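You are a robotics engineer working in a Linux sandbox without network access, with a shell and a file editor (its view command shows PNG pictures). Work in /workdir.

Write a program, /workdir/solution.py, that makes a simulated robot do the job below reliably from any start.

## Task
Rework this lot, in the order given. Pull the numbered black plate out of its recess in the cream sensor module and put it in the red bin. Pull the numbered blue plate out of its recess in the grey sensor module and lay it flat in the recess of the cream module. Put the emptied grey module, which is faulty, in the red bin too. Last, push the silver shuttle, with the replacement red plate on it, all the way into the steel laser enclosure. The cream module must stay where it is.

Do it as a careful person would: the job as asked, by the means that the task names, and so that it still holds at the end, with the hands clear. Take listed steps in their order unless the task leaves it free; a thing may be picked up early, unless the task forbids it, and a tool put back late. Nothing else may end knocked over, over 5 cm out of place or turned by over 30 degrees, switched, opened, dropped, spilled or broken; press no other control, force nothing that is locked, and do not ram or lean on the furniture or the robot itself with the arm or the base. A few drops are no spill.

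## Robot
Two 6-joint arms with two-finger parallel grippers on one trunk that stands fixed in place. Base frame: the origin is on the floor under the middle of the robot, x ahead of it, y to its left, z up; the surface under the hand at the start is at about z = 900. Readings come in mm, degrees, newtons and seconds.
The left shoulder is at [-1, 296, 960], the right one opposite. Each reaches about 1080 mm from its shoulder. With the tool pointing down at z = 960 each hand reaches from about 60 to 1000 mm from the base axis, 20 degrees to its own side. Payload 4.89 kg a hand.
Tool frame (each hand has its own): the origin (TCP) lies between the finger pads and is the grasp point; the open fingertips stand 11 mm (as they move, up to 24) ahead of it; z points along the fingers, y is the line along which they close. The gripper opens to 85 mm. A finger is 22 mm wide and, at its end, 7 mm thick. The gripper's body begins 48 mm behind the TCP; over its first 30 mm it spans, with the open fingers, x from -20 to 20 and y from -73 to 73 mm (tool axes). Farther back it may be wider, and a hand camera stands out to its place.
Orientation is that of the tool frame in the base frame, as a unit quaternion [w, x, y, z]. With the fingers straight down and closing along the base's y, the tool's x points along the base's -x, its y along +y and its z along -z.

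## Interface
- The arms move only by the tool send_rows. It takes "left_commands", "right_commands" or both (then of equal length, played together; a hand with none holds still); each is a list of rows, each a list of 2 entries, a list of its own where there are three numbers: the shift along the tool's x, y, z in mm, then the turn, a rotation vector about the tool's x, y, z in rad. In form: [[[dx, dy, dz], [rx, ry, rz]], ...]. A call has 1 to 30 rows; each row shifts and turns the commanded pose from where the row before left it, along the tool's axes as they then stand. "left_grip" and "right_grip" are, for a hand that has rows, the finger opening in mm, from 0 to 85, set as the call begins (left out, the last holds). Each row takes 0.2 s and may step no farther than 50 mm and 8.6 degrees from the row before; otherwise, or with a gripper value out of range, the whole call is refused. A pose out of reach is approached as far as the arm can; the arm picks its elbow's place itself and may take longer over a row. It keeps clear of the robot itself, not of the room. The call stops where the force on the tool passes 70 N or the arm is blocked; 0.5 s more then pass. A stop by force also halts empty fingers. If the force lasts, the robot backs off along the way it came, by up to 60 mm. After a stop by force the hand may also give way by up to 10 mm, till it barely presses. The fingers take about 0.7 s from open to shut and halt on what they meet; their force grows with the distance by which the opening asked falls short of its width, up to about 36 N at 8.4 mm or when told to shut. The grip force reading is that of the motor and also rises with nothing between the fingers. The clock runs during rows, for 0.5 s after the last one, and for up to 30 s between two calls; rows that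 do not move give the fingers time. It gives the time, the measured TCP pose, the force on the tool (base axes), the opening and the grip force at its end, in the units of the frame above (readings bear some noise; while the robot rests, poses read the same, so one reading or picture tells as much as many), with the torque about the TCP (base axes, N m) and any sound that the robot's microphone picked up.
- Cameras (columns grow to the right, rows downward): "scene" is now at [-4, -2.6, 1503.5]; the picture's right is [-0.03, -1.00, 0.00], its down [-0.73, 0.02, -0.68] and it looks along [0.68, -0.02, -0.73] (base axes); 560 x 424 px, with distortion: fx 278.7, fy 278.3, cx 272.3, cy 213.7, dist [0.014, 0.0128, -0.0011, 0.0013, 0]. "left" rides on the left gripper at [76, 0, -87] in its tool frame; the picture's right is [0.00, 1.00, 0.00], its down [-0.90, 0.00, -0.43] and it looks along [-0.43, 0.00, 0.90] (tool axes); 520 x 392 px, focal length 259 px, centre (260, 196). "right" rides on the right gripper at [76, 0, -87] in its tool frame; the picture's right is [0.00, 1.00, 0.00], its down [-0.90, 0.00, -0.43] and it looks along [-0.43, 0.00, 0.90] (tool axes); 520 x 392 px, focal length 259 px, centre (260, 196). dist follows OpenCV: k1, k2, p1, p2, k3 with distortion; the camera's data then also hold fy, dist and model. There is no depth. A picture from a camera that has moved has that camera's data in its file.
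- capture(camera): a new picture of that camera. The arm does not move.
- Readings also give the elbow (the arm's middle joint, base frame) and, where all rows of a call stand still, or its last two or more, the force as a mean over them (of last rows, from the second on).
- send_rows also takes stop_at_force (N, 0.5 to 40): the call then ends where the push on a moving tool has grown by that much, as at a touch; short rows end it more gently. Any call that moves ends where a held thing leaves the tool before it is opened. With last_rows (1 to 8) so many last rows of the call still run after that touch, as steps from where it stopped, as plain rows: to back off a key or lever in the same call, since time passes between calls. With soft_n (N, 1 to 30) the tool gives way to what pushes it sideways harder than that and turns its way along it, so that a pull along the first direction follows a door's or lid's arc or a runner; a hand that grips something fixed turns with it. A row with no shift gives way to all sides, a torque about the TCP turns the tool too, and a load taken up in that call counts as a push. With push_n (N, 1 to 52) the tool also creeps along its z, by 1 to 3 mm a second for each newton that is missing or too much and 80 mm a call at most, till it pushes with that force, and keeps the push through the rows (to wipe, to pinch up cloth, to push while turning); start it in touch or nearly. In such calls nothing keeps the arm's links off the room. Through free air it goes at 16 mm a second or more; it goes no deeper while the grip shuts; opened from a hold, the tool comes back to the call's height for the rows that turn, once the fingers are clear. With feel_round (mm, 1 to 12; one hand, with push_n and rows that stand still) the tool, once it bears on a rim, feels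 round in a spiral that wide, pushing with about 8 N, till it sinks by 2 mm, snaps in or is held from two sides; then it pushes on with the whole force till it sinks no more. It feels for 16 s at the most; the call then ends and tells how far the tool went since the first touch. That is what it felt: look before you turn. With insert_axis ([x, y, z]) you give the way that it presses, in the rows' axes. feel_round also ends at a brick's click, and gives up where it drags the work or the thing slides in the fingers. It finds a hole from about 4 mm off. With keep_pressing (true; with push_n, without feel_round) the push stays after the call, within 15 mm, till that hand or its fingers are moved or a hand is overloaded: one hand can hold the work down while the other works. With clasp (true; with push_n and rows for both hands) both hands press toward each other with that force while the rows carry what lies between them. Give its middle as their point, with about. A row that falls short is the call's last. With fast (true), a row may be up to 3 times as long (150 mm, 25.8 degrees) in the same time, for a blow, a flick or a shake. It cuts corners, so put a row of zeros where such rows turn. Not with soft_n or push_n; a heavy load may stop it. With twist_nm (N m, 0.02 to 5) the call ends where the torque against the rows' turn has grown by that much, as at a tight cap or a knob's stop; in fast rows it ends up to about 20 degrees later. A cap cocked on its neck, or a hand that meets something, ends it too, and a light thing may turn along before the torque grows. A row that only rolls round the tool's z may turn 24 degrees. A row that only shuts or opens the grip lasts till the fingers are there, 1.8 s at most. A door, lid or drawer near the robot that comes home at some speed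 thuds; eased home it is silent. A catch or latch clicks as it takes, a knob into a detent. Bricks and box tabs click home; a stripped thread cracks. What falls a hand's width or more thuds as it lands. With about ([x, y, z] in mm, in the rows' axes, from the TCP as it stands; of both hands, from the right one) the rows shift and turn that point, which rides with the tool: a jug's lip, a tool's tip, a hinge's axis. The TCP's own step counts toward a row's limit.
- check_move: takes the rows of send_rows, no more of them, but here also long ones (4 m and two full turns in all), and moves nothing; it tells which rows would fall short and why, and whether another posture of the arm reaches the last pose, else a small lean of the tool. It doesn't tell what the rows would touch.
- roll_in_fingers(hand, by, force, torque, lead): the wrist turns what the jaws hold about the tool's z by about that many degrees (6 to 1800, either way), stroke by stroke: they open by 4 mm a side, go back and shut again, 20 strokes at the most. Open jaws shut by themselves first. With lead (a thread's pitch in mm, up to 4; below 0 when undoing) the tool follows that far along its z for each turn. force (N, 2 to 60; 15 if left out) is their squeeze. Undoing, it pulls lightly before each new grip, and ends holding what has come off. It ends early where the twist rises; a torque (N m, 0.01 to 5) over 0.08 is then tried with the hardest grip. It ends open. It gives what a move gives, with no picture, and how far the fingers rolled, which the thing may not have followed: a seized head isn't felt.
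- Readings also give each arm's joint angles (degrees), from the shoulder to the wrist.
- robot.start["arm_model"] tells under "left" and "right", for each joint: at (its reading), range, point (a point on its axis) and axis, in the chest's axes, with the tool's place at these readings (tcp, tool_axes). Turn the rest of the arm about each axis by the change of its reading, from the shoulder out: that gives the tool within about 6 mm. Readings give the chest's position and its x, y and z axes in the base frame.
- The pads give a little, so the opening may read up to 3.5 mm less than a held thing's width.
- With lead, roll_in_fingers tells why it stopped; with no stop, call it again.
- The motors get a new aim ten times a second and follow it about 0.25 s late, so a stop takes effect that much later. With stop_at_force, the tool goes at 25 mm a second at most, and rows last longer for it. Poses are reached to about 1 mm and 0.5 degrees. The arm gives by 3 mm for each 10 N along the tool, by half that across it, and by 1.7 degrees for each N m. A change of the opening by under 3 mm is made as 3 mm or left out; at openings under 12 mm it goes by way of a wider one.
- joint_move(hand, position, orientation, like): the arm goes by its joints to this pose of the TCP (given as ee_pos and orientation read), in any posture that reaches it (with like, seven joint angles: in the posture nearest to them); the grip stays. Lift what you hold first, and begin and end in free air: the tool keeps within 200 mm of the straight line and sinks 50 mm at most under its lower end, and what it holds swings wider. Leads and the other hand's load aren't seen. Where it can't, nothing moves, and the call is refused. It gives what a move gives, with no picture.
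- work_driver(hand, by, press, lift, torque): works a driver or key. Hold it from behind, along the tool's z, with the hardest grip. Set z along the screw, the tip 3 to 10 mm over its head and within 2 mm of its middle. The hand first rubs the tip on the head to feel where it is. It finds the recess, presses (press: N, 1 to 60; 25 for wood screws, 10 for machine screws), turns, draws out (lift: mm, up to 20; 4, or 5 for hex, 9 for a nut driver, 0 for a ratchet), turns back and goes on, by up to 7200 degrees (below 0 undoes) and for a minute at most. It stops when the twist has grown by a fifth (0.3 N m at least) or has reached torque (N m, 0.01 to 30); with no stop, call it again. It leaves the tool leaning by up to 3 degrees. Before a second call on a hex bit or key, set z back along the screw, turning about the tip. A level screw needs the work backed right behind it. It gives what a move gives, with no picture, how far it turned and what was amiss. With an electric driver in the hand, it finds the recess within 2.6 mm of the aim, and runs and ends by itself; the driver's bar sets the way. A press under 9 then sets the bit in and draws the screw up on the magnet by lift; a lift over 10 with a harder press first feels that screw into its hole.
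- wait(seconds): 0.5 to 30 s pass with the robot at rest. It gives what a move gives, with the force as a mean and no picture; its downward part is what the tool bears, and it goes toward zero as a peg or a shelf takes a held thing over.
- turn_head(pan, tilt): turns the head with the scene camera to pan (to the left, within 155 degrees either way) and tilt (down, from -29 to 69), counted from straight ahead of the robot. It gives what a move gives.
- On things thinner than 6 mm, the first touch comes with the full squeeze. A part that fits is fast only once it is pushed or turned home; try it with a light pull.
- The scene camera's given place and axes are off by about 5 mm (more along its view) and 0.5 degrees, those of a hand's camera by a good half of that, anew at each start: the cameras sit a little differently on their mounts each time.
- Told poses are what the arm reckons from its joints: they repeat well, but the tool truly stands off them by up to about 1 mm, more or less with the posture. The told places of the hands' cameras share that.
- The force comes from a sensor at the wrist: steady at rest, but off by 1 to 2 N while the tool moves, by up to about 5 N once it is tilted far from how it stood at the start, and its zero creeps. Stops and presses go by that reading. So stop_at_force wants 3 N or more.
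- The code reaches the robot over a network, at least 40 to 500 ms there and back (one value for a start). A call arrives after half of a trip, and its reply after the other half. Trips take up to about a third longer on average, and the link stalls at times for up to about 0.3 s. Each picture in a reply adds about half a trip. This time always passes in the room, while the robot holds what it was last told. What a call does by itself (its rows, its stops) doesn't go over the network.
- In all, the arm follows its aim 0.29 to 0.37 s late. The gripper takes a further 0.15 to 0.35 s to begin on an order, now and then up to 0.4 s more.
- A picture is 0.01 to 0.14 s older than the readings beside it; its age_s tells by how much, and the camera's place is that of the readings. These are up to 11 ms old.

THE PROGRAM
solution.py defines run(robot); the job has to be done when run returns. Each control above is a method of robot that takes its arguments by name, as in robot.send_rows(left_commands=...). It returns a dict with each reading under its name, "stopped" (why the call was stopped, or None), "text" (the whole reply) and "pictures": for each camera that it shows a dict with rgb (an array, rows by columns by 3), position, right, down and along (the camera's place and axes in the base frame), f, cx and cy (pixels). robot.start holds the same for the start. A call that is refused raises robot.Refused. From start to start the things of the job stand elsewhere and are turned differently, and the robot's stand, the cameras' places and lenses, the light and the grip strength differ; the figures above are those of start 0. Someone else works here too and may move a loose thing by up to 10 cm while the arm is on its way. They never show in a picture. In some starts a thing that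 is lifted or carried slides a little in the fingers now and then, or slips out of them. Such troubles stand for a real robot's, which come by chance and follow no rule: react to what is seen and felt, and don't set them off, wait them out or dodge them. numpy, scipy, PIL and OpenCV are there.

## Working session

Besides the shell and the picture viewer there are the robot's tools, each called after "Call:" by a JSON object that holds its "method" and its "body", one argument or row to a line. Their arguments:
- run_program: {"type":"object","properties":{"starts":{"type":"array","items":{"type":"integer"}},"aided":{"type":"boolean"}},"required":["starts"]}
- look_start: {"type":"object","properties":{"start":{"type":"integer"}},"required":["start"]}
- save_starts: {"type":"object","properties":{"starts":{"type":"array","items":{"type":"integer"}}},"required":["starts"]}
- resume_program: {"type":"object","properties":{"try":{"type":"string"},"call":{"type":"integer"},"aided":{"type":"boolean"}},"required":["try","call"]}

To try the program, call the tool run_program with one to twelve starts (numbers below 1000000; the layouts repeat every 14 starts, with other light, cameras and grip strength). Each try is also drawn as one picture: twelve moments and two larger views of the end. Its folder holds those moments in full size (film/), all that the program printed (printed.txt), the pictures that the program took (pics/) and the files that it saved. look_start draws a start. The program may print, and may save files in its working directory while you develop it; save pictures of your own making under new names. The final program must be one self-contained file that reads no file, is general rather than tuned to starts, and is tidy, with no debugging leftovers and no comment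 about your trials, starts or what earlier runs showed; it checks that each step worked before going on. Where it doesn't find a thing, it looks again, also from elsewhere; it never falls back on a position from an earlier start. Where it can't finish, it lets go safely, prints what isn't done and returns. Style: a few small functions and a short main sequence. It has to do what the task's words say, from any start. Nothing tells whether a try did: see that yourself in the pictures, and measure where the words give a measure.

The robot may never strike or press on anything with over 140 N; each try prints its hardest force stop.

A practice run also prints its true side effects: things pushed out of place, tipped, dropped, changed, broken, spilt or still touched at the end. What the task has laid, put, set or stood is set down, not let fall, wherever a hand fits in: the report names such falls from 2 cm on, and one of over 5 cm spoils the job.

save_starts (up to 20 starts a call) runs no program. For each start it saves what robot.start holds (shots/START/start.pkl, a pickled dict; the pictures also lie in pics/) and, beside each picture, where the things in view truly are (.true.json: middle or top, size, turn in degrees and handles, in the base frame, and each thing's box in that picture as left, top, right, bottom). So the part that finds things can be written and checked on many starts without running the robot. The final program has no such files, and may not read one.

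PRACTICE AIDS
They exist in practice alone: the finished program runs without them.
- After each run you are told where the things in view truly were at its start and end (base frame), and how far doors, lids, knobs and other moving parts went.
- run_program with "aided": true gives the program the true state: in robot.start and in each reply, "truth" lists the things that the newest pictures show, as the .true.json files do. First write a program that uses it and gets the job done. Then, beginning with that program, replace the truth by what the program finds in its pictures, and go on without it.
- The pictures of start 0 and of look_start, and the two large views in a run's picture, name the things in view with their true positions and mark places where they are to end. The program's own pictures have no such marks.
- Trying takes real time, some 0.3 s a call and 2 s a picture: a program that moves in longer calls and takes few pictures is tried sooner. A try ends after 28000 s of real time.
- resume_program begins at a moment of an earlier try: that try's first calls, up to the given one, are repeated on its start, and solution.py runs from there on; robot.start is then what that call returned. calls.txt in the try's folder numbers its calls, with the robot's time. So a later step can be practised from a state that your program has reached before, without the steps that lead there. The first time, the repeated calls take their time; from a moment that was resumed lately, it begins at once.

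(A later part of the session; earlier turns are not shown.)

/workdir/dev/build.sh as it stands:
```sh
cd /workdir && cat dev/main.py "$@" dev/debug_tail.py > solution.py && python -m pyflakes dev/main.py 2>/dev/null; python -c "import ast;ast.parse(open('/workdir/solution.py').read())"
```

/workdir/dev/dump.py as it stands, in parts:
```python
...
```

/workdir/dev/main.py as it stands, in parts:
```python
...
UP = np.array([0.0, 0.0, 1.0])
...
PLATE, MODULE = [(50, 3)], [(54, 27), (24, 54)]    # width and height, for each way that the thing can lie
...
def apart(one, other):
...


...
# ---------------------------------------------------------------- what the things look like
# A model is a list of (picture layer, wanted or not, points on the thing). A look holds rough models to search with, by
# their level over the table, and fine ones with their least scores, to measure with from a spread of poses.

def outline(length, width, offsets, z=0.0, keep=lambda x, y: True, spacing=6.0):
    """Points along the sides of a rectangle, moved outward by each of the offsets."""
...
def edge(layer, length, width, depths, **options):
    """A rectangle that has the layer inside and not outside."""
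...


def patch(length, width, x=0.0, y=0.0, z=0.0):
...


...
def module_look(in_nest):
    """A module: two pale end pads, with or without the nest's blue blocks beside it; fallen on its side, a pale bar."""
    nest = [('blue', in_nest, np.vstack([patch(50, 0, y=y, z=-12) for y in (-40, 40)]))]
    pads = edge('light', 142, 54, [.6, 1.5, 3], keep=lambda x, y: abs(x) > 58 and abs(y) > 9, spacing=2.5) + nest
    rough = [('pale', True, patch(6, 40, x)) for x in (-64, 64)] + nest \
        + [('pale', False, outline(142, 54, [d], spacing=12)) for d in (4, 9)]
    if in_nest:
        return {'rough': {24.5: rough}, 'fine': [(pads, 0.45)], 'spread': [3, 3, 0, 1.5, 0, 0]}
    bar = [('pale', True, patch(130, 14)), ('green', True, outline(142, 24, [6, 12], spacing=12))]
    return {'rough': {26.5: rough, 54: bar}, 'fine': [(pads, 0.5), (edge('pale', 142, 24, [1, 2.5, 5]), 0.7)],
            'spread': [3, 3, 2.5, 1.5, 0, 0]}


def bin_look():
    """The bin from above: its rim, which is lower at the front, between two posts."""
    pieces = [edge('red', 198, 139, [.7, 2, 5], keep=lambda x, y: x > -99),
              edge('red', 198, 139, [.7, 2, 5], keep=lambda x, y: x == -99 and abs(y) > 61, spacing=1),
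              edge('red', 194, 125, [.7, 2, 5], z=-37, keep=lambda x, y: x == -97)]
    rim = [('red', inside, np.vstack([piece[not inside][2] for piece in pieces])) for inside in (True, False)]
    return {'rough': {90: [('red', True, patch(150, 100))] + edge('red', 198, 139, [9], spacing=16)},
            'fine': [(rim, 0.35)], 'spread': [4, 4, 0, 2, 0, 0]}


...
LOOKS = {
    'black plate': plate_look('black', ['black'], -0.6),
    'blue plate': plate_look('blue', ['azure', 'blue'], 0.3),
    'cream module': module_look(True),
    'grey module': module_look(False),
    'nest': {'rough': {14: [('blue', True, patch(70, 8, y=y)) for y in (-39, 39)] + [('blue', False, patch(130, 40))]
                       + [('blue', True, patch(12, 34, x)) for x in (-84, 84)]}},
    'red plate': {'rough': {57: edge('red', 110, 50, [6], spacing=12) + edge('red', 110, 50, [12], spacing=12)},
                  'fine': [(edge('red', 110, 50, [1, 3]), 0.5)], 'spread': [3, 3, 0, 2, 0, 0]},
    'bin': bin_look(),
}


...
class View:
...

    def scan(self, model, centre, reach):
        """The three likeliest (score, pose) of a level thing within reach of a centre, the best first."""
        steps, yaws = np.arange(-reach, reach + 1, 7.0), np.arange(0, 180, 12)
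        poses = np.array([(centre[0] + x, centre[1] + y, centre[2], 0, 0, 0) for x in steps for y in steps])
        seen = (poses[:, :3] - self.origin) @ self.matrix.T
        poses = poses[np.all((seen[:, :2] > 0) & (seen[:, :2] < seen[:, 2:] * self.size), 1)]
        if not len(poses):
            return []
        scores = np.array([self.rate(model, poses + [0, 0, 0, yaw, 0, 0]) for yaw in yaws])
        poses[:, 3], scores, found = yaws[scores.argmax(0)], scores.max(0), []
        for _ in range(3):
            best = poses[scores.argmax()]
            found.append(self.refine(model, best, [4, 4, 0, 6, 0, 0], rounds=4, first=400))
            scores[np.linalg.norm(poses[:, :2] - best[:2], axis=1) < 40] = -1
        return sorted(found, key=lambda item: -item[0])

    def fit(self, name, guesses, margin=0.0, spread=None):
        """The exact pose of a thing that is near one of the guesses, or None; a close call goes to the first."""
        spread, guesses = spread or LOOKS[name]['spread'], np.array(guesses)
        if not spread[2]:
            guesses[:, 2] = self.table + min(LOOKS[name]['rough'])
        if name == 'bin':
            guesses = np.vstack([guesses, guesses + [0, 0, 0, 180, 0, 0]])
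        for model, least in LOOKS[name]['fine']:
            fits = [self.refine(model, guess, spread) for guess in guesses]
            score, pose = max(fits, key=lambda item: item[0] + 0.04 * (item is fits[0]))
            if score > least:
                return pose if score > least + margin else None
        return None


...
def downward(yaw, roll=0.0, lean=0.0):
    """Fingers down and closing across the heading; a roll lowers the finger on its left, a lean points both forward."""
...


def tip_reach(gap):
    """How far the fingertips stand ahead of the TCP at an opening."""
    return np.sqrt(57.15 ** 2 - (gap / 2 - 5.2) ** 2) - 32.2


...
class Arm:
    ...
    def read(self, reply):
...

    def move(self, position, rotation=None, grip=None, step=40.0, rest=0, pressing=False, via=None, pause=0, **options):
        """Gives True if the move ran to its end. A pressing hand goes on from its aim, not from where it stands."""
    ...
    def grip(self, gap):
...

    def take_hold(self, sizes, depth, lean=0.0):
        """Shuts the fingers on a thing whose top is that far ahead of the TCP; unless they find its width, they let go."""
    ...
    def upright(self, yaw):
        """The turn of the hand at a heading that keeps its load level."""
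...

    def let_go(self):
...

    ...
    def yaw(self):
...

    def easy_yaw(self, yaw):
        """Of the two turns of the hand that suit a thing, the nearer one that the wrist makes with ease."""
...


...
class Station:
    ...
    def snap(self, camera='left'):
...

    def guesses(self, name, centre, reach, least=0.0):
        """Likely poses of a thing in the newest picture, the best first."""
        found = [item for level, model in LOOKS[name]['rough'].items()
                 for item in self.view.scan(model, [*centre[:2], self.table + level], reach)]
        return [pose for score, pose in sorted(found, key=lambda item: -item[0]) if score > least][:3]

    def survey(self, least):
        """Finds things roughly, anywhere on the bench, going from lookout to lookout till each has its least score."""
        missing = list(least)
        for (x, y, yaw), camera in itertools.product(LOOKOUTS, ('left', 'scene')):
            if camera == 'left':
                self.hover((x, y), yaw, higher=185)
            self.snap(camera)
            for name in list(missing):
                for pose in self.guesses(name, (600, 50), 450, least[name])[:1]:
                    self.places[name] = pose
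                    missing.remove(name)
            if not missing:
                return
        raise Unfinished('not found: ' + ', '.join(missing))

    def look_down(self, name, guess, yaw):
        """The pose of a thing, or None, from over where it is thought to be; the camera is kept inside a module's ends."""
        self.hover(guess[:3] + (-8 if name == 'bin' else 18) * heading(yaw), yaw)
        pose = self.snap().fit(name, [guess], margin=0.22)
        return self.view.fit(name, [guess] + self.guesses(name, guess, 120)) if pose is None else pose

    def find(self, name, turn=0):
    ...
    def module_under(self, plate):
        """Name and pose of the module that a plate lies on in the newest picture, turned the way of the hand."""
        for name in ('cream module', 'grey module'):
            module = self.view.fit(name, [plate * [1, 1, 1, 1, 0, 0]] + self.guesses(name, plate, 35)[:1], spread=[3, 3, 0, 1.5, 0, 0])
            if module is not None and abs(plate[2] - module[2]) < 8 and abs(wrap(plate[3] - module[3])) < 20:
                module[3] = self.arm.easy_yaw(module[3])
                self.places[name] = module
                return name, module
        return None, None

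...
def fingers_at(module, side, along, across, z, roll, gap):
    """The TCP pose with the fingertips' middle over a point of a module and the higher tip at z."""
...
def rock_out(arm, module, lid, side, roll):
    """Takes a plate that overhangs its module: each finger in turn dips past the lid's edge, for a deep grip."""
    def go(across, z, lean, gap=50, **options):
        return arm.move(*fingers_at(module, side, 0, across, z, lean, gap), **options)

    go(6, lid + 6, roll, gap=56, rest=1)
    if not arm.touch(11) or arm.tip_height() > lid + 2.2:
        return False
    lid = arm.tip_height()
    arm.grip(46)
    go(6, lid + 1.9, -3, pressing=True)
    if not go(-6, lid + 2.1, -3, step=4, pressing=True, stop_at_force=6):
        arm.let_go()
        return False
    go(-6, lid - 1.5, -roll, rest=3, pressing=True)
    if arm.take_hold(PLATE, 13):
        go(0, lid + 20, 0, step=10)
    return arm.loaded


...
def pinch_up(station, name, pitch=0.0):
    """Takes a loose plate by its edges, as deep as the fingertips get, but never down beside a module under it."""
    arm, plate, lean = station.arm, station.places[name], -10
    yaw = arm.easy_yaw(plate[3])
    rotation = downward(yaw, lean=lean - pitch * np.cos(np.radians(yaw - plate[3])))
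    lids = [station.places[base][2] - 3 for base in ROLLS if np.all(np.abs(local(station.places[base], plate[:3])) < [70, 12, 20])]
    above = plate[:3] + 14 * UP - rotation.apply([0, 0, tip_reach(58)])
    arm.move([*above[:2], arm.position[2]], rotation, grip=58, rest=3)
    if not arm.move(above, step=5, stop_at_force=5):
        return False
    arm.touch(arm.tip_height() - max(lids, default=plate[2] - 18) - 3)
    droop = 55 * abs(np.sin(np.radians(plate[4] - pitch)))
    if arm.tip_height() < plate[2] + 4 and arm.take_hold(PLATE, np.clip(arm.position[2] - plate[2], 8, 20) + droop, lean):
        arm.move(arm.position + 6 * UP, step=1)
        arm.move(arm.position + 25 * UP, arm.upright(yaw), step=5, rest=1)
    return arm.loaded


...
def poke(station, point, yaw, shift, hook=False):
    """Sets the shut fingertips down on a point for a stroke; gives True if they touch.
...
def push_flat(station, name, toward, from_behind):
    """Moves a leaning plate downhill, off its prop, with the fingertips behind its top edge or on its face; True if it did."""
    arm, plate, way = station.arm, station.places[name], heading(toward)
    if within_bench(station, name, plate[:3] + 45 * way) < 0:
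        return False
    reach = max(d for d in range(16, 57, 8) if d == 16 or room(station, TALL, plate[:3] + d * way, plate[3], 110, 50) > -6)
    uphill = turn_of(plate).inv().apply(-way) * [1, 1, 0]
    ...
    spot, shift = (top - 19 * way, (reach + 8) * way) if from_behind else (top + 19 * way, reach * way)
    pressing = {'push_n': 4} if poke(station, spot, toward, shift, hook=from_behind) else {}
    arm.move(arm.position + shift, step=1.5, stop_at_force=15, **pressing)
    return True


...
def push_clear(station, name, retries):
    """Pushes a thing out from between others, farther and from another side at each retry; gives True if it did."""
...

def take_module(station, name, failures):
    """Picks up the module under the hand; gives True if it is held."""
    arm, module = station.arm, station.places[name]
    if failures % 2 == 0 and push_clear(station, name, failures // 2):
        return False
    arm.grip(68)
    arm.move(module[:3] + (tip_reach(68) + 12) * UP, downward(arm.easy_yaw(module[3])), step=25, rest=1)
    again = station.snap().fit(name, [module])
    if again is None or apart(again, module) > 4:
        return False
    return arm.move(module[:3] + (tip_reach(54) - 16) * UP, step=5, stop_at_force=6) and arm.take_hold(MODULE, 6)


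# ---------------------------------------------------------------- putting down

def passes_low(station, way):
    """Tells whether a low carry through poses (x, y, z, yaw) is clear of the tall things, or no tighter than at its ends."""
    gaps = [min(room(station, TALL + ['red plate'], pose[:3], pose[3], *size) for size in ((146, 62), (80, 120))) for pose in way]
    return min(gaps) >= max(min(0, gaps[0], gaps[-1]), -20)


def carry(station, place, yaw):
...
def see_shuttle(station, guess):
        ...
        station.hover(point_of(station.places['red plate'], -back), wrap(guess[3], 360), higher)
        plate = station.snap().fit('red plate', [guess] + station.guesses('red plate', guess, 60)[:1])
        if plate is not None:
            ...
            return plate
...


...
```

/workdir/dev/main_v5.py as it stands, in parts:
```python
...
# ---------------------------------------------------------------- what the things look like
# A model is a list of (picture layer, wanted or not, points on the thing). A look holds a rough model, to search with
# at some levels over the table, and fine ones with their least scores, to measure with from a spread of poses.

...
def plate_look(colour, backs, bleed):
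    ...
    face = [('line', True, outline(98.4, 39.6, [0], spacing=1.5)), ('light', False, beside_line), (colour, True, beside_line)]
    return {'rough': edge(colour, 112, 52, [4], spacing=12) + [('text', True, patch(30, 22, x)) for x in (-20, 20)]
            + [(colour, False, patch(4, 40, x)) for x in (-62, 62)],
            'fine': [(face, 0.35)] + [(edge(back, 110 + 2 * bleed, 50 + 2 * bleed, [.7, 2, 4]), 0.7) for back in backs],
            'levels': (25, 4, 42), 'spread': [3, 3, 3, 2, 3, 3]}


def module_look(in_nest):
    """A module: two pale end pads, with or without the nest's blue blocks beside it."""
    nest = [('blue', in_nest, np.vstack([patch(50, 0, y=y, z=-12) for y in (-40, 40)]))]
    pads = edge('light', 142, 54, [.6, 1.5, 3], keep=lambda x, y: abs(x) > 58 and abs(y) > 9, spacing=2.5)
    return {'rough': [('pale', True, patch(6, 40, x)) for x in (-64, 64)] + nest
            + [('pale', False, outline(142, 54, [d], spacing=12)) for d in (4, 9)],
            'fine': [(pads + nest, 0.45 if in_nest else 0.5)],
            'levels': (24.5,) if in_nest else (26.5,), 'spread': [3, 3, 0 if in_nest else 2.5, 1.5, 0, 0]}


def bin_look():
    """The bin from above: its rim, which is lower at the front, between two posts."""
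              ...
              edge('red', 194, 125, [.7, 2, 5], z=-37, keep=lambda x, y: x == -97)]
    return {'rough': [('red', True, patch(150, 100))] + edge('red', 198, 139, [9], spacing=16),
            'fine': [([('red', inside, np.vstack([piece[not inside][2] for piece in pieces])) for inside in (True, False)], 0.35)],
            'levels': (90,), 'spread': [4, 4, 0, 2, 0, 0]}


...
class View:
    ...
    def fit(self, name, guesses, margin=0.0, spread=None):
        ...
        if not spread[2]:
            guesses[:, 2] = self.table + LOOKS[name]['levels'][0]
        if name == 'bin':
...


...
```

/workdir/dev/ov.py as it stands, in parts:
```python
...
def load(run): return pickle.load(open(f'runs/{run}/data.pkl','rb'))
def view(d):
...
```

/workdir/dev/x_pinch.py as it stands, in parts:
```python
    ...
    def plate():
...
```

```bash
cd /workdir && python - <<'EOF'
p='dev/main.py'; s=open(p).read()
def rep(a,b,n=1):
    global s
    assert s.count(a)==n,(a,s.count(a))
    s=s.replace(a,b)
# looks: back to one rough model each; fallen modules get looks of their own
rep('''A look holds rough models to search with, by
# their level over the table, and fine ones''','''A look holds a rough model, to search with
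# at some levels over the table, and fine ones''')
rep('''    rough = edge(colour, 112, 52, [4], spacing=12) + [('text', True, patch(30, 22, x)) for x in (-20, 20)] \\
        + [(colour, False, patch(4, 40, x)) for x in (-62, 62)]
    return {'rough': dict.fromkeys((25, 4, 42), rough), 'spread': [3, 3, 3, 2, 3, 3],
            'fine': [(face, 0.35)] + [(edge(back, 110 + 2 * bleed, 50 + 2 * bleed, [.7, 2, 4]), 0.7) for back in backs]}
''','''    return {'rough': edge(colour, 112, 52, [4], spacing=12) + [('text', True, patch(30, 22, x)) for x in (-20, 20)]
            + [(colour, False, patch(4, 40, x)) for x in (-62, 62)],
            'fine': [(face, 0.35)] + [(edge(back, 110 + 2 * bleed, 50 + 2 * bleed, [.7, 2, 4]), 0.7) for back in backs],
            'levels': (25, 4, 42), 'spread': [3, 3, 3, 2, 3, 3]}
''')
a=s.index('    """A module: two pale end pads'); b=s.index('def bin_look')
s=s[:a]+'''    """A module: two pale end pads, with or without the nest's blue blocks beside it."""
    nest = [('blue', in_nest, np.vstack([patch(50, 0, y=y, z=-12) for y in (-40, 40)]))]
    pads = edge('light', 142, 54, [.6, 1.5, 3], keep=lambda x, y: abs(x) > 58 and abs(y) > 9, spacing=2.5)
    return {'rough': [('pale', True, patch(6, 40, x)) for x in (-64, 64)] + nest
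            + [('pale', False, outline(142, 54, [d], spacing=12)) for d in (4, 9)],
            'fine': [(pads + nest, 0.45 if in_nest else 0.5)],
            'levels': (24.5,) if in_nest else (26.5,), 'spread': [3, 3, 0 if in_nest else 2.5, 1.5, 0, 0]}


'''+s[b:]
rep('''    return {'rough': {90: [('red', True, patch(150, 100))] + edge('red', 198, 139, [9], spacing=16)},
            'fine': [(rim, 0.35)], 'spread': [4, 4, 0, 2, 0, 0]}
''','''    return {'rough': [('red', True, patch(150, 100))] + edge('red', 198, 139, [9], spacing=16),
            'fine': [(rim, 0.35)], 'levels': (90,), 'spread': [4, 4, 0, 2, 0, 0]}
''')
rep('''    'nest': {'rough': {14: [('blue', True, patch(70, 8, y=y)) for y in (-39, 39)] + [('blue', False, patch(130, 40))]
                       + [('blue', True, patch(12, 34, x)) for x in (-84, 84)]}},
    'red plate': {'rough': {57: edge('red', 110, 50, [6], spacing=12) + edge('red', 110, 50, [12], spacing=12)},
                  'fine': [(edge('red', 110, 50, [1, 3]), 0.5)], 'spread': [3, 3, 0, 2, 0, 0]},
    'bin': bin_look(),
}
''','''    'module on its side': {'rough': [('pale', True, patch(130, 14)), ('green', True, outline(142, 24, [6, 12], spacing=12))],
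                           'fine': [(edge('pale', 142, 24, [1, 2.5, 5]), 0.7)], 'levels': (54,), 'spread': [3, 3, 2.5, 2, 0, 0]},
    'leaning module': {'rough': edge('pale', 142, 54, [8], spacing=12), 'fine': module_look(False)['fine'],
                       'levels': (64,), 'pitch': 40, 'spread': [3, 3, 4, 2, 3, 0]},
    'nest': {'rough': [('blue', True, patch(70, 8, y=y)) for y in (-39, 39)] + [('blue', False, patch(130, 40))]
             + [('blue', True, patch(12, 34, x)) for x in (-84, 84)], 'levels': (14,)},
    'red plate': {'rough': edge('red', 110, 50, [6], spacing=12) + edge('red', 110, 50, [12], spacing=12),
                  'fine': [(edge('red', 110, 50, [1, 3]), 0.5)], 'levels': (57,), 'spread': [3, 3, 0, 2, 0, 0]},
    'bin': bin_look(),
}


def looks_of(name):
    """The looks of a thing: the usual one, and those after a fall."""
    return [name] + ['module on its side', 'leaning module'] * (name == 'grey module')
''')
rep("guesses[:, 2] = self.table + min(LOOKS[name]['rough'])","guesses[:, 2] = self.table + LOOKS[name]['levels'][0]")
rep('''    def scan(self, model, centre, reach):
        """The three likeliest (score, pose) of a level thing within reach of a centre, the best first."""
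        steps, yaws = np.arange(-reach, reach + 1, 7.0), np.arange(0, 180, 12)
        poses = np.array([(centre[0] + x, centre[1] + y, centre[2], 0, 0, 0) for x in steps for y in steps])
''','''    def scan(self, look, centre, level, reach):
        """The three likeliest (score, pose) of a thing at a level, within reach of a centre."""
        model, pitch = look['rough'], look.get('pitch', 0)
        steps, yaws = np.arange(-reach, reach + 1, 7.0), np.arange(0, 360 if pitch else 180, 12)
        poses = np.array([(centre[0] + x, centre[1] + y, self.table + level, 0, pitch, 0) for x in steps for y in steps])
''')
rep('''        return sorted(found, key=lambda item: -item[0])

    def fit''','''        return found

    def guesses(self, names, centre, reach, least=0.0):
        """Likely poses of a thing with one of the named looks, the best first."""
        found = [item for name in names for level in LOOKS[name]['levels'] for item in self.scan(LOOKS[name], centre, level, reach)]
        return [pose for score, pose in sorted(found, key=lambda item: -item[0]) if score > least][:3]

    def fit''')
a=s.index('    def guesses(self, name, centre'); b=s.index('    def survey')
s=s[:a]+s[b:]
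rep("for pose in self.guesses(name, (600, 50), 450, least[name])[:1]:","for pose in self.view.guesses([name], (600, 50), 450, least[name])[:1]:")
rep('''        return self.view.fit(name, [guess] + self.guesses(name, guess, 120)) if pose is None else pose
''','''        for look in looks_of(name):
            if pose is None:
                pose = self.view.fit(look, [guess] + self.view.guesses([look], guess, 120))
        return pose
''')
rep('''            self.snap()
            guess = (self.guesses(name, last, 170, 0.1) + [last])[0]
''','''            guess = (self.snap().guesses(looks_of(name), last, 170, 0.1) + [last])[0]
''')
rep('''            module = self.view.fit(name, [plate * [1, 1, 1, 1, 0, 0]] + self.guesses(name, plate, 35)[:1], spread=[3, 3, 0, 1.5, 0, 0])
''','''            guesses = [plate * [1, 1, 1, 1, 0, 0]] + self.view.guesses([name], plate, 35)[:1]
            module = self.view.fit(name, guesses, spread=[3, 3, 0, 1.5, 0, 0])
''')
rep("station.guesses('red plate', guess, 60)","station.view.guesses(['red plate'], guess, 60)")
# the drag in rock_out is checked afterwards
rep("        return arm.move(*fingers_at(module, side, 0, across, z, lean, gap), **options)\n","        arm.move(*fingers_at(module, side, 0, across, z, lean, gap), **options)\n")
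rep('''    go(6, lid + 1.9, -3, pressing=True)
    if not go(-6, lid + 2.1, -3, step=4, pressing=True, stop_at_force=6):
        arm.let_go()
        return False
''','''    go(6, lid + 2.2, -3, pressing=True)
    go(-6, lid + 2.2, -3, step=4, pressing=True)
    if apart(arm.position, arm.aim[0]) > 3:
        go(6, lid + 2.2, -3, step=4, pressing=True)
        arm.let_go()
        return False
''')
rep('''    pressing = {'push_n': 4} if poke(station, spot, toward, shift, hook=from_behind) else {}
    arm.move(arm.position + shift, step=1.5, stop_at_force=15, **pressing)
''','''    pressing = {'push_n': 3} if poke(station, spot, toward, shift, hook=from_behind) else {}
    arm.move(arm.position + shift, step=1.5, stop_at_force=25 if pressing else 10, **pressing)
''')
# leaning module
a=s.index('def take_module'); b=s.index('# ---------------------------------------------------------------- putting down')
s=s[:a]+'''def take_module(station, name, failures):
    """Picks up the module under the hand, square to its top; gives True if it is held."""
    arm, module = station.arm, station.places[name]
    leaning = abs(module[4]) > 10
    if failures % 2 == leaning and push_clear(station, name, failures // 2):
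        return False
    rotation = square_to(module, arm.easy_yaw(module[3]), leaning * module[4])
    out = -rotation.apply(UP)
    arm.grip(68)
    arm.move(module[:3] + (tip_reach(68) + 12) * out, rotation, step=25, rest=1, via=module[:3] + 90 * out if leaning else None)
    station.snap()
    fits = (station.view.fit(look, [module]) for look in looks_of(name))
    if not any(again is not None and apart(again, module) < 4 + 6 * leaning for again in fits):
        return False
    if arm.move(module[:3] + (tip_reach(54) - 16) * out, step=5, stop_at_force=6) and arm.take_hold(MODULE, 6) and leaning:
        arm.move(arm.position + 80 * out, step=10)
        arm.move(arm.position, arm.upright(arm.yaw()))
    return arm.loaded


'''+s[b:]
rep('''def tip_reach(gap):''','''def square_to(pose, yaw, pitch, lean=0.0):
    """Like downward, but pitched along with a thing that points either way."""
    return downward(yaw, lean=lean - pitch * np.cos(np.radians(yaw - pose[3])))


def tip_reach(gap):''')
rep("    rotation = downward(yaw, lean=lean - pitch * np.cos(np.radians(yaw - plate[3])))\n","    rotation = square_to(plate, yaw, pitch, lean)\n")
open(p,'w').write(s)
EOF
python - <<'EOF'
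import sys; sys.path.insert(0,'/workdir/dev')
import os; os.chdir('/workdir')
from ov import *
np.set_printoptions(precision=1,suppress=True,floatmode='fixed')
for run,c in (('048_start175',[666,128,928,-100,0,0.]),('048_start180',[644,190,928,45,0,0.]),('045_start170',[711,54,928,-40,0,0.])):
    D=load(run); c=np.array(c)
    for d in D[-8:]:
        v=view(d); r=v.refine; sc=[]
        g=v.guesses(M.looks_of('grey module'),c,170,.1)[:1]
        out=[]
        for look in M.looks_of('grey module'):
            gs=v.guesses([look],c,120); sc=[]
            def rf(*a,**k): o=r(*a,**k); sc.append(round(float(o[0]),2)); return o
            v.refine=rf; p=v.fit(look,[c]+gs); v.refine=r
            out.append(f'{p} {max(sc)}')
        print(d['n'],round(d['pos'][2]),g,' | '.join(out))
    print([t for t in D[-8]['truth'] if t['name']=='sensor module' and t['tilt']>5])
EOF
```

```text
127 1044 [array([663.8, 138.5, 964.0, 258.8,  40.0,   0.0])] None 0.43 | None 0.46 | [665.4 140.7 967.7 258.0  35.6   0.0] 0.67
128 1215 [array([668.1, 139.0, 964.0, 257.1,  40.0,   0.0])] None 0.4 | None 0.47 | [666.8 140.2 963.6 258.1  34.6   0.0] 0.58
129 1045 [array([665.9, 136.1, 964.0, 257.4,  40.0,   0.0])] None 0.43 | None 0.49 | [665.2 140.7 967.9 257.8  35.7   0.0] 0.67
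130 1215 [array([664.5, 137.7, 964.0, 256.7,  40.0,   0.0])] None 0.45 | None 0.5 | [ 667.5  141.4  944.0 -102.9   28.3    0.0] 0.57
131 1045 [array([664.9, 132.9, 964.0, 256.6,  40.0,   0.0])] None 0.47 | None 0.5 | [663.4 130.6 972.7 257.8  43.6   0.0] 0.69
132 1214 [array([665.5, 139.0, 964.0, 257.8,  40.0,   0.0])] None 0.36 | None 0.5 | [665.1 140.9 967.8 257.6  35.3   0.0] 0.58
133 1045 [array([665.8, 135.3, 964.0, 257.6,  40.0,   0.0])] None 0.43 | None 0.5 | [664.1 135.4 971.1 257.9  41.0   0.0] 0.62
134 1214 [array([663.1, 135.0, 964.0, 256.6,  40.0,   0.0])] [667.2 151.1 936.5  75.8   0.0   0.0] 0.51 | None 0.49 | [662.7 137.1 967.8 257.6  36.2   0.0] 0.6
[{'name': 'sensor module', 'centre': [664.0, 138.0, 959.0], 'size': [142.0, 54.0, 27.0], 'yaw': -102.0, 'tilt': 44, 'foot_top_z': [900.0, 1019.0]}]
90 1045 [array([641.9, 194.1, 964.0, 226.5,  40.0,   0.0])] None 0.47 | None 0.5 | [635.4 186.8 974.2 225.0  46.9   0.0] 0.67
91 1216 [array([644.4, 190.9, 964.0, 225.4,  40.0,   0.0])] None 0.42 | None 0.53 | [642.8 187.8 977.0 225.1  40.3   0.0] 0.6
92 1044 [array([642.2, 190.9, 964.0, 214.8,  40.0,   0.0])] None 0.43 | None 0.5 | [634.7 186.8 972.2 225.0  47.5   0.0] 0.57
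93 1215 [array([640.4, 187.5, 964.0, 222.7,  40.0,   0.0])] None 0.39 | None 0.5 | [638.3 191.0 975.9 224.5  38.3   0.0] 0.59
94 1045 [array([642.0, 190.8, 964.0, 214.1,  40.0,   0.0])] None 0.42 | None 0.49 | [634.7 187.1 972.3 224.9  47.4   0.0] 0.54
95 1216 [array([639.4, 190.1, 964.0, 224.4,  40.0,   0.0])] None 0.41 | None 0.45 | [638.8 193.9 974.4 224.5  37.8   0.0] 0.57
96 1046 [array([641.2, 189.8, 964.0, 217.4,  40.0,   0.0])] None 0.44 | None 0.49 | [634.3 187.1 972.4 225.0  47.6   0.0] 0.53
97 1215 [array([643.7, 187.6, 964.0, 224.0,  40.0,   0.0])] [653.7 196.8 934.9  42.2   0.0   0.0] 0.53 | None 0.54 | [639.9 187.8 977.2 224.7  39.6   0.0] 0.58
[{'name': 'sensor module', 'centre': [642.0, 193.0, 961.0], 'size': [142.0, 54.0, 27.0], 'yaw': 45.0, 'tilt': 47, 'foot_top_z': [900.0, 1023.0]}]
35 1044 [array([841.3, -46.8, 964.0, 323.0,  40.0,   0.0])] None 0.36 | [673.3  14.6 955.4 169.0   0.0   0.0] 0.88 | None 0.44
36 1216 [array([675.4,  17.0, 954.0, 169.1,   0.0,   0.0])] None 0.34 | [676.5  12.2 953.0 169.4   0.0   0.0] 0.8 | None 0.4
37 1044 [array([877.0, -10.4, 964.0, 348.1,  40.0,   0.0])] None 0.4 | None 0.68 | None 0.47
38 1216 [array([674.6,  14.2, 954.0, 169.0,   0.0,   0.0])] None 0.44 | [675.9  16.7 952.7 169.2   0.0   0.0] 0.87 | None 0.37
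39 1045 [array([872.7, 126.3, 964.0,  60.2,  40.0,   0.0])] None 0.37 | [673.8  15.0 955.2 168.7   0.0   0.0] 0.87 | None 0.36
40 1215 [array([674.9,  15.1, 954.0, 169.4,   0.0,   0.0])] None 0.38 | [677.7  14.8 953.2 169.0   0.0   0.0] 0.85 | None 0.43
41 1045 [array([872.5, 122.1, 964.0,  58.7,  40.0,   0.0])] None 0.41 | [673.8  14.7 955.1 168.8   0.0   0.0] 0.84 | None 0.34
42 1215 [array([ 594.8, -126.0,  964.0,  257.8,   40.0,    0.0])] None 0.36 | [674.5  11.2 954.8 169.6   0.0   0.0] 0.78 | None 0.43
[{'name': 'sensor module', 'centre': [674.0, 12.0, 927.0], 'size': [142.0, 54.0, 27.0], 'yaw': -11.0, 'tilt': 90, 'foot_top_z': [900.0, 954.0]}]
```

```bash
cd /workdir && wc dev/main.py && sed -n 1,330p dev/main.py
```

```text
  906  5941 45985 dev/main.py
"""Rework a lot of sensor modules with the left arm, guided by its hand camera and by touch.

Lengths are in mm and angles in degrees. The pose of a thing is [x, y, z, yaw, pitch, roll] of the middle
of its top in the base frame; its own x runs along its length.
"""
import itertools

import cv2
import numpy as np
from scipy.spatial.transform import Rotation as Rot

UP = np.array([0.0, 0.0, 1.0])
STILL = [[0, 0, 0], [0, 0, 0]]
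TRAVEL = 145      # height of the TCP over the table for looking, and for passing over the bin
LOW = 52          # height of a load's underside for carrying it over everything else
OVERHANG = 7.5    # how far a plate is slid off the middle of its module to get a finger beside it
HAND_ROOM = 82    # free width that the rocking hand needs beside the middle of a module
BIN_LEEWAY = 40   # how far the bin may be slid out of the hand's way, in all
HANDLE = 179      # from the shuttle's handle to the middle of the red plate
STROKE = 150      # the shuttle's way into the enclosure
TRIES = 30
ROLLS = {'cream module': 8, 'grey module': 11}    # rocking angle; the nest leaves less room for it
PLATE, MODULE = [(50, 3)], [(54, 27), (24, 54)]    # width and height, for each way that the thing can lie
FOOTPRINTS = {'bin': (101, 71), 'grey module': (72, 28), 'feed box': (193, 243),    # half length and half width
              'cream module': (157, 47), 'red plate': (200, 45)}    # with the nest and its sensors; with the shuttle
TALL = ['bin', 'feed box']
LOOKOUTS = ((470, 110, 0), (560, 40, -90), (520, 240, 0), (600, 160, 45))    # x, y and yaw of the hand


class Unfinished(Exception):
    """A step cannot be completed."""


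class Slipped(Exception):
    """The held thing has left the fingers."""


# ---------------------------------------------------------------- geometry

def heading(yaw):
    return np.array([np.cos(np.radians(yaw)), np.sin(np.radians(yaw)), 0.0])


def wrap(angle, period=180):
    return (angle + period / 2) % period - period / 2


def turn_of(pose):
    return Rot.from_euler('ZYX', pose[..., 3:], degrees=True)


def point_of(pose, along=0.0, across=0.0):
    return pose[:3] + along * heading(pose[3]) + across * heading(pose[3] + 90)


def local(pose, points):
    """Points as (along, across, up) from a level thing."""
    return (points - pose[:3]) @ np.array([heading(pose[3]), heading(pose[3] + 90), UP]).T


def apart(one, other):
    return np.linalg.norm(one[:2] - other[:2])


def tilt_of(pose):
    return np.hypot(pose[4], pose[5])


def ramp(value, low, high):
    return np.clip((value - low) / (high - low), 0, 1)


# ---------------------------------------------------------------- what the things look like
# A model is a list of (picture layer, wanted or not, points on the thing). A look holds a rough model, to search with
# at some levels over the table, and fine ones with their least scores, to measure with from a spread of poses.

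def outline(length, width, offsets, z=0.0, keep=lambda x, y: True, spacing=6.0):
    """Points along the sides of a rectangle, moved outward by each of the offsets."""
    points = []
    for d, side in itertools.product(offsets, (-0.5, 0.5)):
        points += [(x, side * (width + 2 * d), z) for x in np.linspace(4 - length / 2, length / 2 - 4, round(length / spacing))
                   if keep(x, side * width)]
        points += [(side * (length + 2 * d), y, z) for y in np.linspace(4 - width / 2, width / 2 - 4, round(width / spacing))
                   if keep(side * length, y)]
    return np.array(points)


def edge(layer, length, width, depths, **options):
    """A rectangle that has the layer inside and not outside."""
    return [(layer, True, outline(length, width, [-d for d in depths], **options)),
            (layer, False, outline(length, width, depths, **options))]


def patch(length, width, x=0.0, y=0.0, z=0.0):
    return np.array([(x + a * length, y + b * width, z) for a in np.linspace(-.5, .5, 6) for b in np.linspace(-.5, .5, 3)])


def plate_look(colour, backs, bleed):
    """A numbered plate: white text and a thin white border line on a colour that bleeds at its edges; its back is plain."""
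    beside_line = outline(98.4, 39.6, [-2, 2, 4])
    face = [('line', True, outline(98.4, 39.6, [0], spacing=1.5)), ('light', False, beside_line), (colour, True, beside_line)]
    return {'rough': edge(colour, 112, 52, [4], spacing=12) + [('text', True, patch(30, 22, x)) for x in (-20, 20)]
            + [(colour, False, patch(4, 40, x)) for x in (-62, 62)],
            'fine': [(face, 0.35)] + [(edge(back, 110 + 2 * bleed, 50 + 2 * bleed, [.7, 2, 4]), 0.7) for back in backs],
            'levels': (25, 4, 42), 'spread': [3, 3, 3, 2, 3, 3]}


def module_look(in_nest):
    """A module: two pale end pads, with or without the nest's blue blocks beside it."""
    nest = [('blue', in_nest, np.vstack([patch(50, 0, y=y, z=-12) for y in (-40, 40)]))]
    pads = edge('light', 142, 54, [.6, 1.5, 3], keep=lambda x, y: abs(x) > 58 and abs(y) > 9, spacing=2.5)
    return {'rough': [('pale', True, patch(6, 40, x)) for x in (-64, 64)] + nest
            + [('pale', False, outline(142, 54, [d], spacing=12)) for d in (4, 9)],
            'fine': [(pads + nest, 0.45 if in_nest else 0.5)],
            'levels': (24.5,) if in_nest else (26.5,), 'spread': [3, 3, 0 if in_nest else 2.5, 1.5, 0, 0]}


def bin_look():
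    """The bin from above: its rim, which is lower at the front, between two posts."""
    pieces = [edge('red', 198, 139, [.7, 2, 5], keep=lambda x, y: x > -99),
              edge('red', 198, 139, [.7, 2, 5], keep=lambda x, y: x == -99 and abs(y) > 61, spacing=1),
              edge('red', 194, 125, [.7, 2, 5], z=-37, keep=lambda x, y: x == -97)]
    rim = [('red', inside, np.vstack([piece[not inside][2] for piece in pieces])) for inside in (True, False)]
    return {'rough': [('red', True, patch(150, 100))] + edge('red', 198, 139, [9], spacing=16),
            'fine': [(rim, 0.35)], 'levels': (90,), 'spread': [4, 4, 0, 2, 0, 0]}


def bin_foot(end, side):
    """The two edges where the bin stands on the green mat at one corner, from outside."""
    halves = (lambda x, y: x == 95.5 * end and y * side > 5, lambda x, y: y == 66 * side and x * end > 35)
    return [(layer, not inside, points) for keep in halves
            for layer, inside, points in edge('green', 191, 132, [3, 5], z=-90, keep=keep)]


LOOKS = {
    'black plate': plate_look('black', ['black'], -0.6),
    'blue plate': plate_look('blue', ['azure', 'blue'], 0.3),
    'cream module': module_look(True),
    'grey module': module_look(False),
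    'module on its side': {'rough': [('pale', True, patch(130, 14)), ('green', True, outline(142, 24, [6, 12], spacing=12))],
                           'fine': [(edge('pale', 142, 24, [1, 2.5, 5]), 0.7)], 'levels': (54,), 'spread': [3, 3, 2.5, 2, 0, 0]},
    'leaning module': {'rough': edge('pale', 142, 54, [8], spacing=12), 'fine': module_look(False)['fine'],
                       'levels': (64,), 'pitch': 40, 'spread': [3, 3, 4, 2, 3, 0]},
    'nest': {'rough': [('blue', True, patch(70, 8, y=y)) for y in (-39, 39)] + [('blue', False, patch(130, 40))]
             + [('blue', True, patch(12, 34, x)) for x in (-84, 84)], 'levels': (14,)},
    'red plate': {'rough': edge('red', 110, 50, [6], spacing=12) + edge('red', 110, 50, [12], spacing=12),
                  'fine': [(edge('red', 110, 50, [1, 3]), 0.5)], 'levels': (57,), 'spread': [3, 3, 0, 2, 0, 0]},
    'bin': bin_look(),
}


def looks_of(name):
    """The looks of a thing: the usual one, and those after a fall."""
    return [name] + ['module on its side', 'leaning module'] * (name == 'grey module')


def layers_of(rgb):
    """Maps from 0 to 1 of colours and local contrast, little affected by exposure; azure is the plate's blue, not the nest's."""
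    r, g, b = cv2.split(cv2.GaussianBlur(rgb.astype(np.float32), (0, 0), .7) + 12)
    grey = np.minimum(np.minimum(r, g), b)
    white = float(np.percentile(grey, 98))
    low, high = cv2.erode(grey, np.ones((25, 25))), cv2.dilate(grey, np.ones((25, 25)))
    red = ramp((r - g - 1.5 * np.maximum(g - b, 0)) / r, .15, .4)
    blue = ramp((b - np.maximum(r, .9 * g)) / b, .2, .35)
    green = ramp((g - r) / g, .12, .25)
    neutral = 1 - np.maximum(np.maximum(red, blue), green)
    pale = neutral * ramp(grey / white, .4, .55)
    strokes, line = (cv2.morphologyEx(grey, cv2.MORPH_TOPHAT, np.ones((size, size))) for size in (11, 5))
    return {'red': red, 'green': green, 'blue': blue, 'black': neutral - pale, 'pale': pale,
            'azure': blue * ramp((g - r) / np.maximum(b - r, 1), .21, .26),
            'light': (grey - low) / np.maximum(high - low, 40), 'line': ramp(line / (high - low + 20), 0, .3),
            'text': .45 + .55 * ramp(cv2.GaussianBlur(strokes, (0, 0), 3) / white, .03, .15)}


class View:
    """One picture, in which models are matched."""

    def __init__(self, picture, camera_shift, table):
        lens = np.array([[picture['f'], 0, picture['cx']], [0, picture['f'], picture['cy']], [0, 0, 1]])
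        self.matrix = lens @ np.array([picture['right'], picture['down'], picture['along']])
        self.origin, self.table = np.array(picture['position'], float) + camera_shift, table
        self.size = picture['rgb'].shape[1::-1]
        self.layers = layers_of(picture['rgb'])
        self.random = np.random.default_rng(0)

    def rate(self, model, poses):
        """How well the model fits at each of the poses, from 0 to 1."""
        turns = (self.matrix @ turn_of(poses).as_matrix()).astype(np.float32)
        shifts = ((poses[:, :3] - self.origin) @ self.matrix.T).astype(np.float32)
        score = 1
        for layer, wanted, points in model:
            u, v, w = np.moveaxis(turns @ points.T.astype(np.float32) + shifts[:, :, None], 1, 0)
            w = np.maximum(w, 1)
            share = cv2.remap(self.layers[layer], u / w, v / w, cv2.INTER_LINEAR).mean(1)
            score = score * (share if wanted else 1 - share)
        return score

    def refine(self, model, pose, spread, rounds=22, first=3000):
        """Evolutionary search near a pose, with no corner under the table; gives (score, pose)."""
        cloud = pose + self.random.normal(size=(first, 6)) * spread * self.random.uniform(.1, 1.3, (first, 1))
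        limit = np.multiply(spread, [7, 7, 4, 12, 20, 20])
        for _ in range(rounds):
            cloud = np.clip(cloud, pose - limit, pose + limit)
            cloud[:, 2] = np.maximum(cloud[:, 2], self.table + np.abs(np.sin(np.radians(cloud[:, 4:]))) @ [53, 23])
            best = cloud[np.argsort(-self.rate(model, cloud))[:40]]
            parents = best[(40 * self.random.random(300) ** 1.5).astype(int)]
            cloud = np.vstack([best, parents + self.random.normal(size=(300, 40)) @ (best - best.mean(0)) * .19])
        pose = best[:10].mean(0)
        return self.rate(model, pose[None])[0], pose

    def scan(self, look, centre, level, reach):
        """The three likeliest (score, pose) of a thing at a level, within reach of a centre."""
        model, pitch = look['rough'], look.get('pitch', 0)
        steps, yaws = np.arange(-reach, reach + 1, 7.0), np.arange(0, 360 if pitch else 180, 12)
        poses = np.array([(centre[0] + x, centre[1] + y, self.table + level, 0, pitch, 0) for x in steps for y in steps])
        seen = (poses[:, :3] - self.origin) @ self.matrix.T
        poses = poses[np.all((seen[:, :2] > 0) & (seen[:, :2] < seen[:, 2:] * self.size), 1)]
        if not len(poses):
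            return []
        scores = np.array([self.rate(model, poses + [0, 0, 0, yaw, 0, 0]) for yaw in yaws])
        poses[:, 3], scores, found = yaws[scores.argmax(0)], scores.max(0), []
        for _ in range(3):
            best = poses[scores.argmax()]
            found.append(self.refine(model, best, [4, 4, 0, 6, 0, 0], rounds=4, first=400))
            scores[np.linalg.norm(poses[:, :2] - best[:2], axis=1) < 40] = -1
        return found

    def guesses(self, names, centre, reach, least=0.0):
        """Likely poses of a thing with one of the named looks, the best first."""
        found = [item for name in names for level in LOOKS[name]['levels'] for item in self.scan(LOOKS[name], centre, level, reach)]
        return [pose for score, pose in sorted(found, key=lambda item: -item[0]) if score > least][:3]

    def fit(self, name, guesses, margin=0.0, spread=None):
        """The exact pose of a thing that is near one of the guesses, or None; a close call goes to the first."""
        spread, guesses = spread or LOOKS[name]['spread'], np.array(guesses)
        if not spread[2]:
            guesses[:, 2] = self.table + LOOKS[name]['levels'][0]
        if name == 'bin':
            guesses = np.vstack([guesses, guesses + [0, 0, 0, 180, 0, 0]])
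        for model, least in LOOKS[name]['fine']:
            fits = [self.refine(model, guess, spread) for guess in guesses]
            score, pose = max(fits, key=lambda item: item[0] + 0.04 * (item is fits[0]))
            if score > least:
                return pose if score > least + margin else None
        return None


# ---------------------------------------------------------------- the arm

def downward(yaw, roll=0.0, lean=0.0):
    """Fingers down and closing across the heading; a roll lowers the finger on its left, a lean points both forward."""
    return Rot.from_euler('ZYX', [yaw, -lean, -roll], degrees=True) * Rot.from_quat([0, 1, 0, 0])


def square_to(pose, yaw, pitch, lean=0.0):
    """Like downward, but pitched along with a thing that points either way."""
    return downward(yaw, lean=lean - pitch * np.cos(np.radians(yaw - pose[3])))


def tip_reach(gap):
    """How far the fingertips stand ahead of the TCP at an opening."""
    return np.sqrt(57.15 ** 2 - (gap / 2 - 5.2) ** 2) - 32.2


def rows_between(start, turn, end, rotation, step):
    """The rows of a straight move from one pose to another."""
    shift, twist = np.subtract(end, start), (turn.inv() * rotation).as_rotvec()
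    count = int(np.ceil(max(1, np.linalg.norm(shift) / step, np.degrees(np.linalg.norm(twist)) / 8)))
    return [[(turn * Rot.from_rotvec(twist * i / count)).inv().apply(shift / count).tolist(), (twist / count).tolist()]
            for i in range(count)]


class Arm:
    """Straight moves of one hand to poses in the base frame."""

    def __init__(self, robot, side):
        self.robot, self.side = robot, side
        self.loaded, self.width, self.height, self.depth, self.lean = False, 0.0, 0.0, 0.0, 0.0
        self.read(robot.start)
        self.aim = self.position, self.rotation

    def read(self, reply):
        w, x, y, z = reply[self.side + '_orientation']
        self.position, self.rotation = np.array(reply[self.side + '_ee_pos'], float), Rot.from_quat([x, y, z, w])
        self.gap = reply[self.side + '_finger_gap']

    def move(self, position, rotation=None, grip=None, step=40.0, rest=0, pressing=False, via=None, pause=0, **options):
        """Gives True if the move ran to its end. A pressing hand goes on from its aim, not from where it stands."""
        start, turn = self.aim if pressing else (self.position, self.rotation)
        position, rotation = np.array(position, float), self.aim[1] if rotation is None else rotation
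        rows = rows_between(start, turn, position if via is None else via, rotation, step)
        if via is not None:
            rows += [STILL] * pause + rows_between(via, rotation, position, rotation, step)
        rows += [STILL] * rest
        if grip is not None:
            options[self.side + '_grip'] = float(grip)
        for i in range(0, len(rows), 30):
            reply = self.robot.send_rows(**{self.side + '_commands': rows[i:i + 30]}, **options)
            self.read(reply)
            self.aim = (self.position, self.rotation) if reply['stopped'] else (position, rotation)
            if self.loaded and self.gap < self.width - 3:
                self.loaded = False
                raise Slipped
            if reply['stopped']:
                return False
        return True

    def grip(self, gap):
        self.move(self.aim[0], grip=gap, rest=3, pressing=True)

    def take_hold(self, sizes, depth, lean=0.0):
        """Shuts the fingers on a thing whose top is that far ahead of the TCP; unless they find its width, they let go."""
        self.grip(0)
        self.width, self.height = min(sizes, key=lambda size: abs(size[0] - self.gap))
        self.loaded, self.depth, self.lean = abs(self.gap - self.width) < 2, depth, lean
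        if not self.loaded:
            self.grip(max(self.gap, self.width) + 6)
        return self.loaded

    def hanging(self):
        """How far the held thing or the fingertips reach under the TCP."""
        return max(tip_reach(self.gap), self.depth + self.height)

    def upright(self, yaw):
        """The turn of the hand at a heading that keeps its load level."""
        return downward(yaw, lean=self.lean * self.loaded)

    def let_go(self):
        self.loaded = False
        self.grip(self.gap + 6)
```

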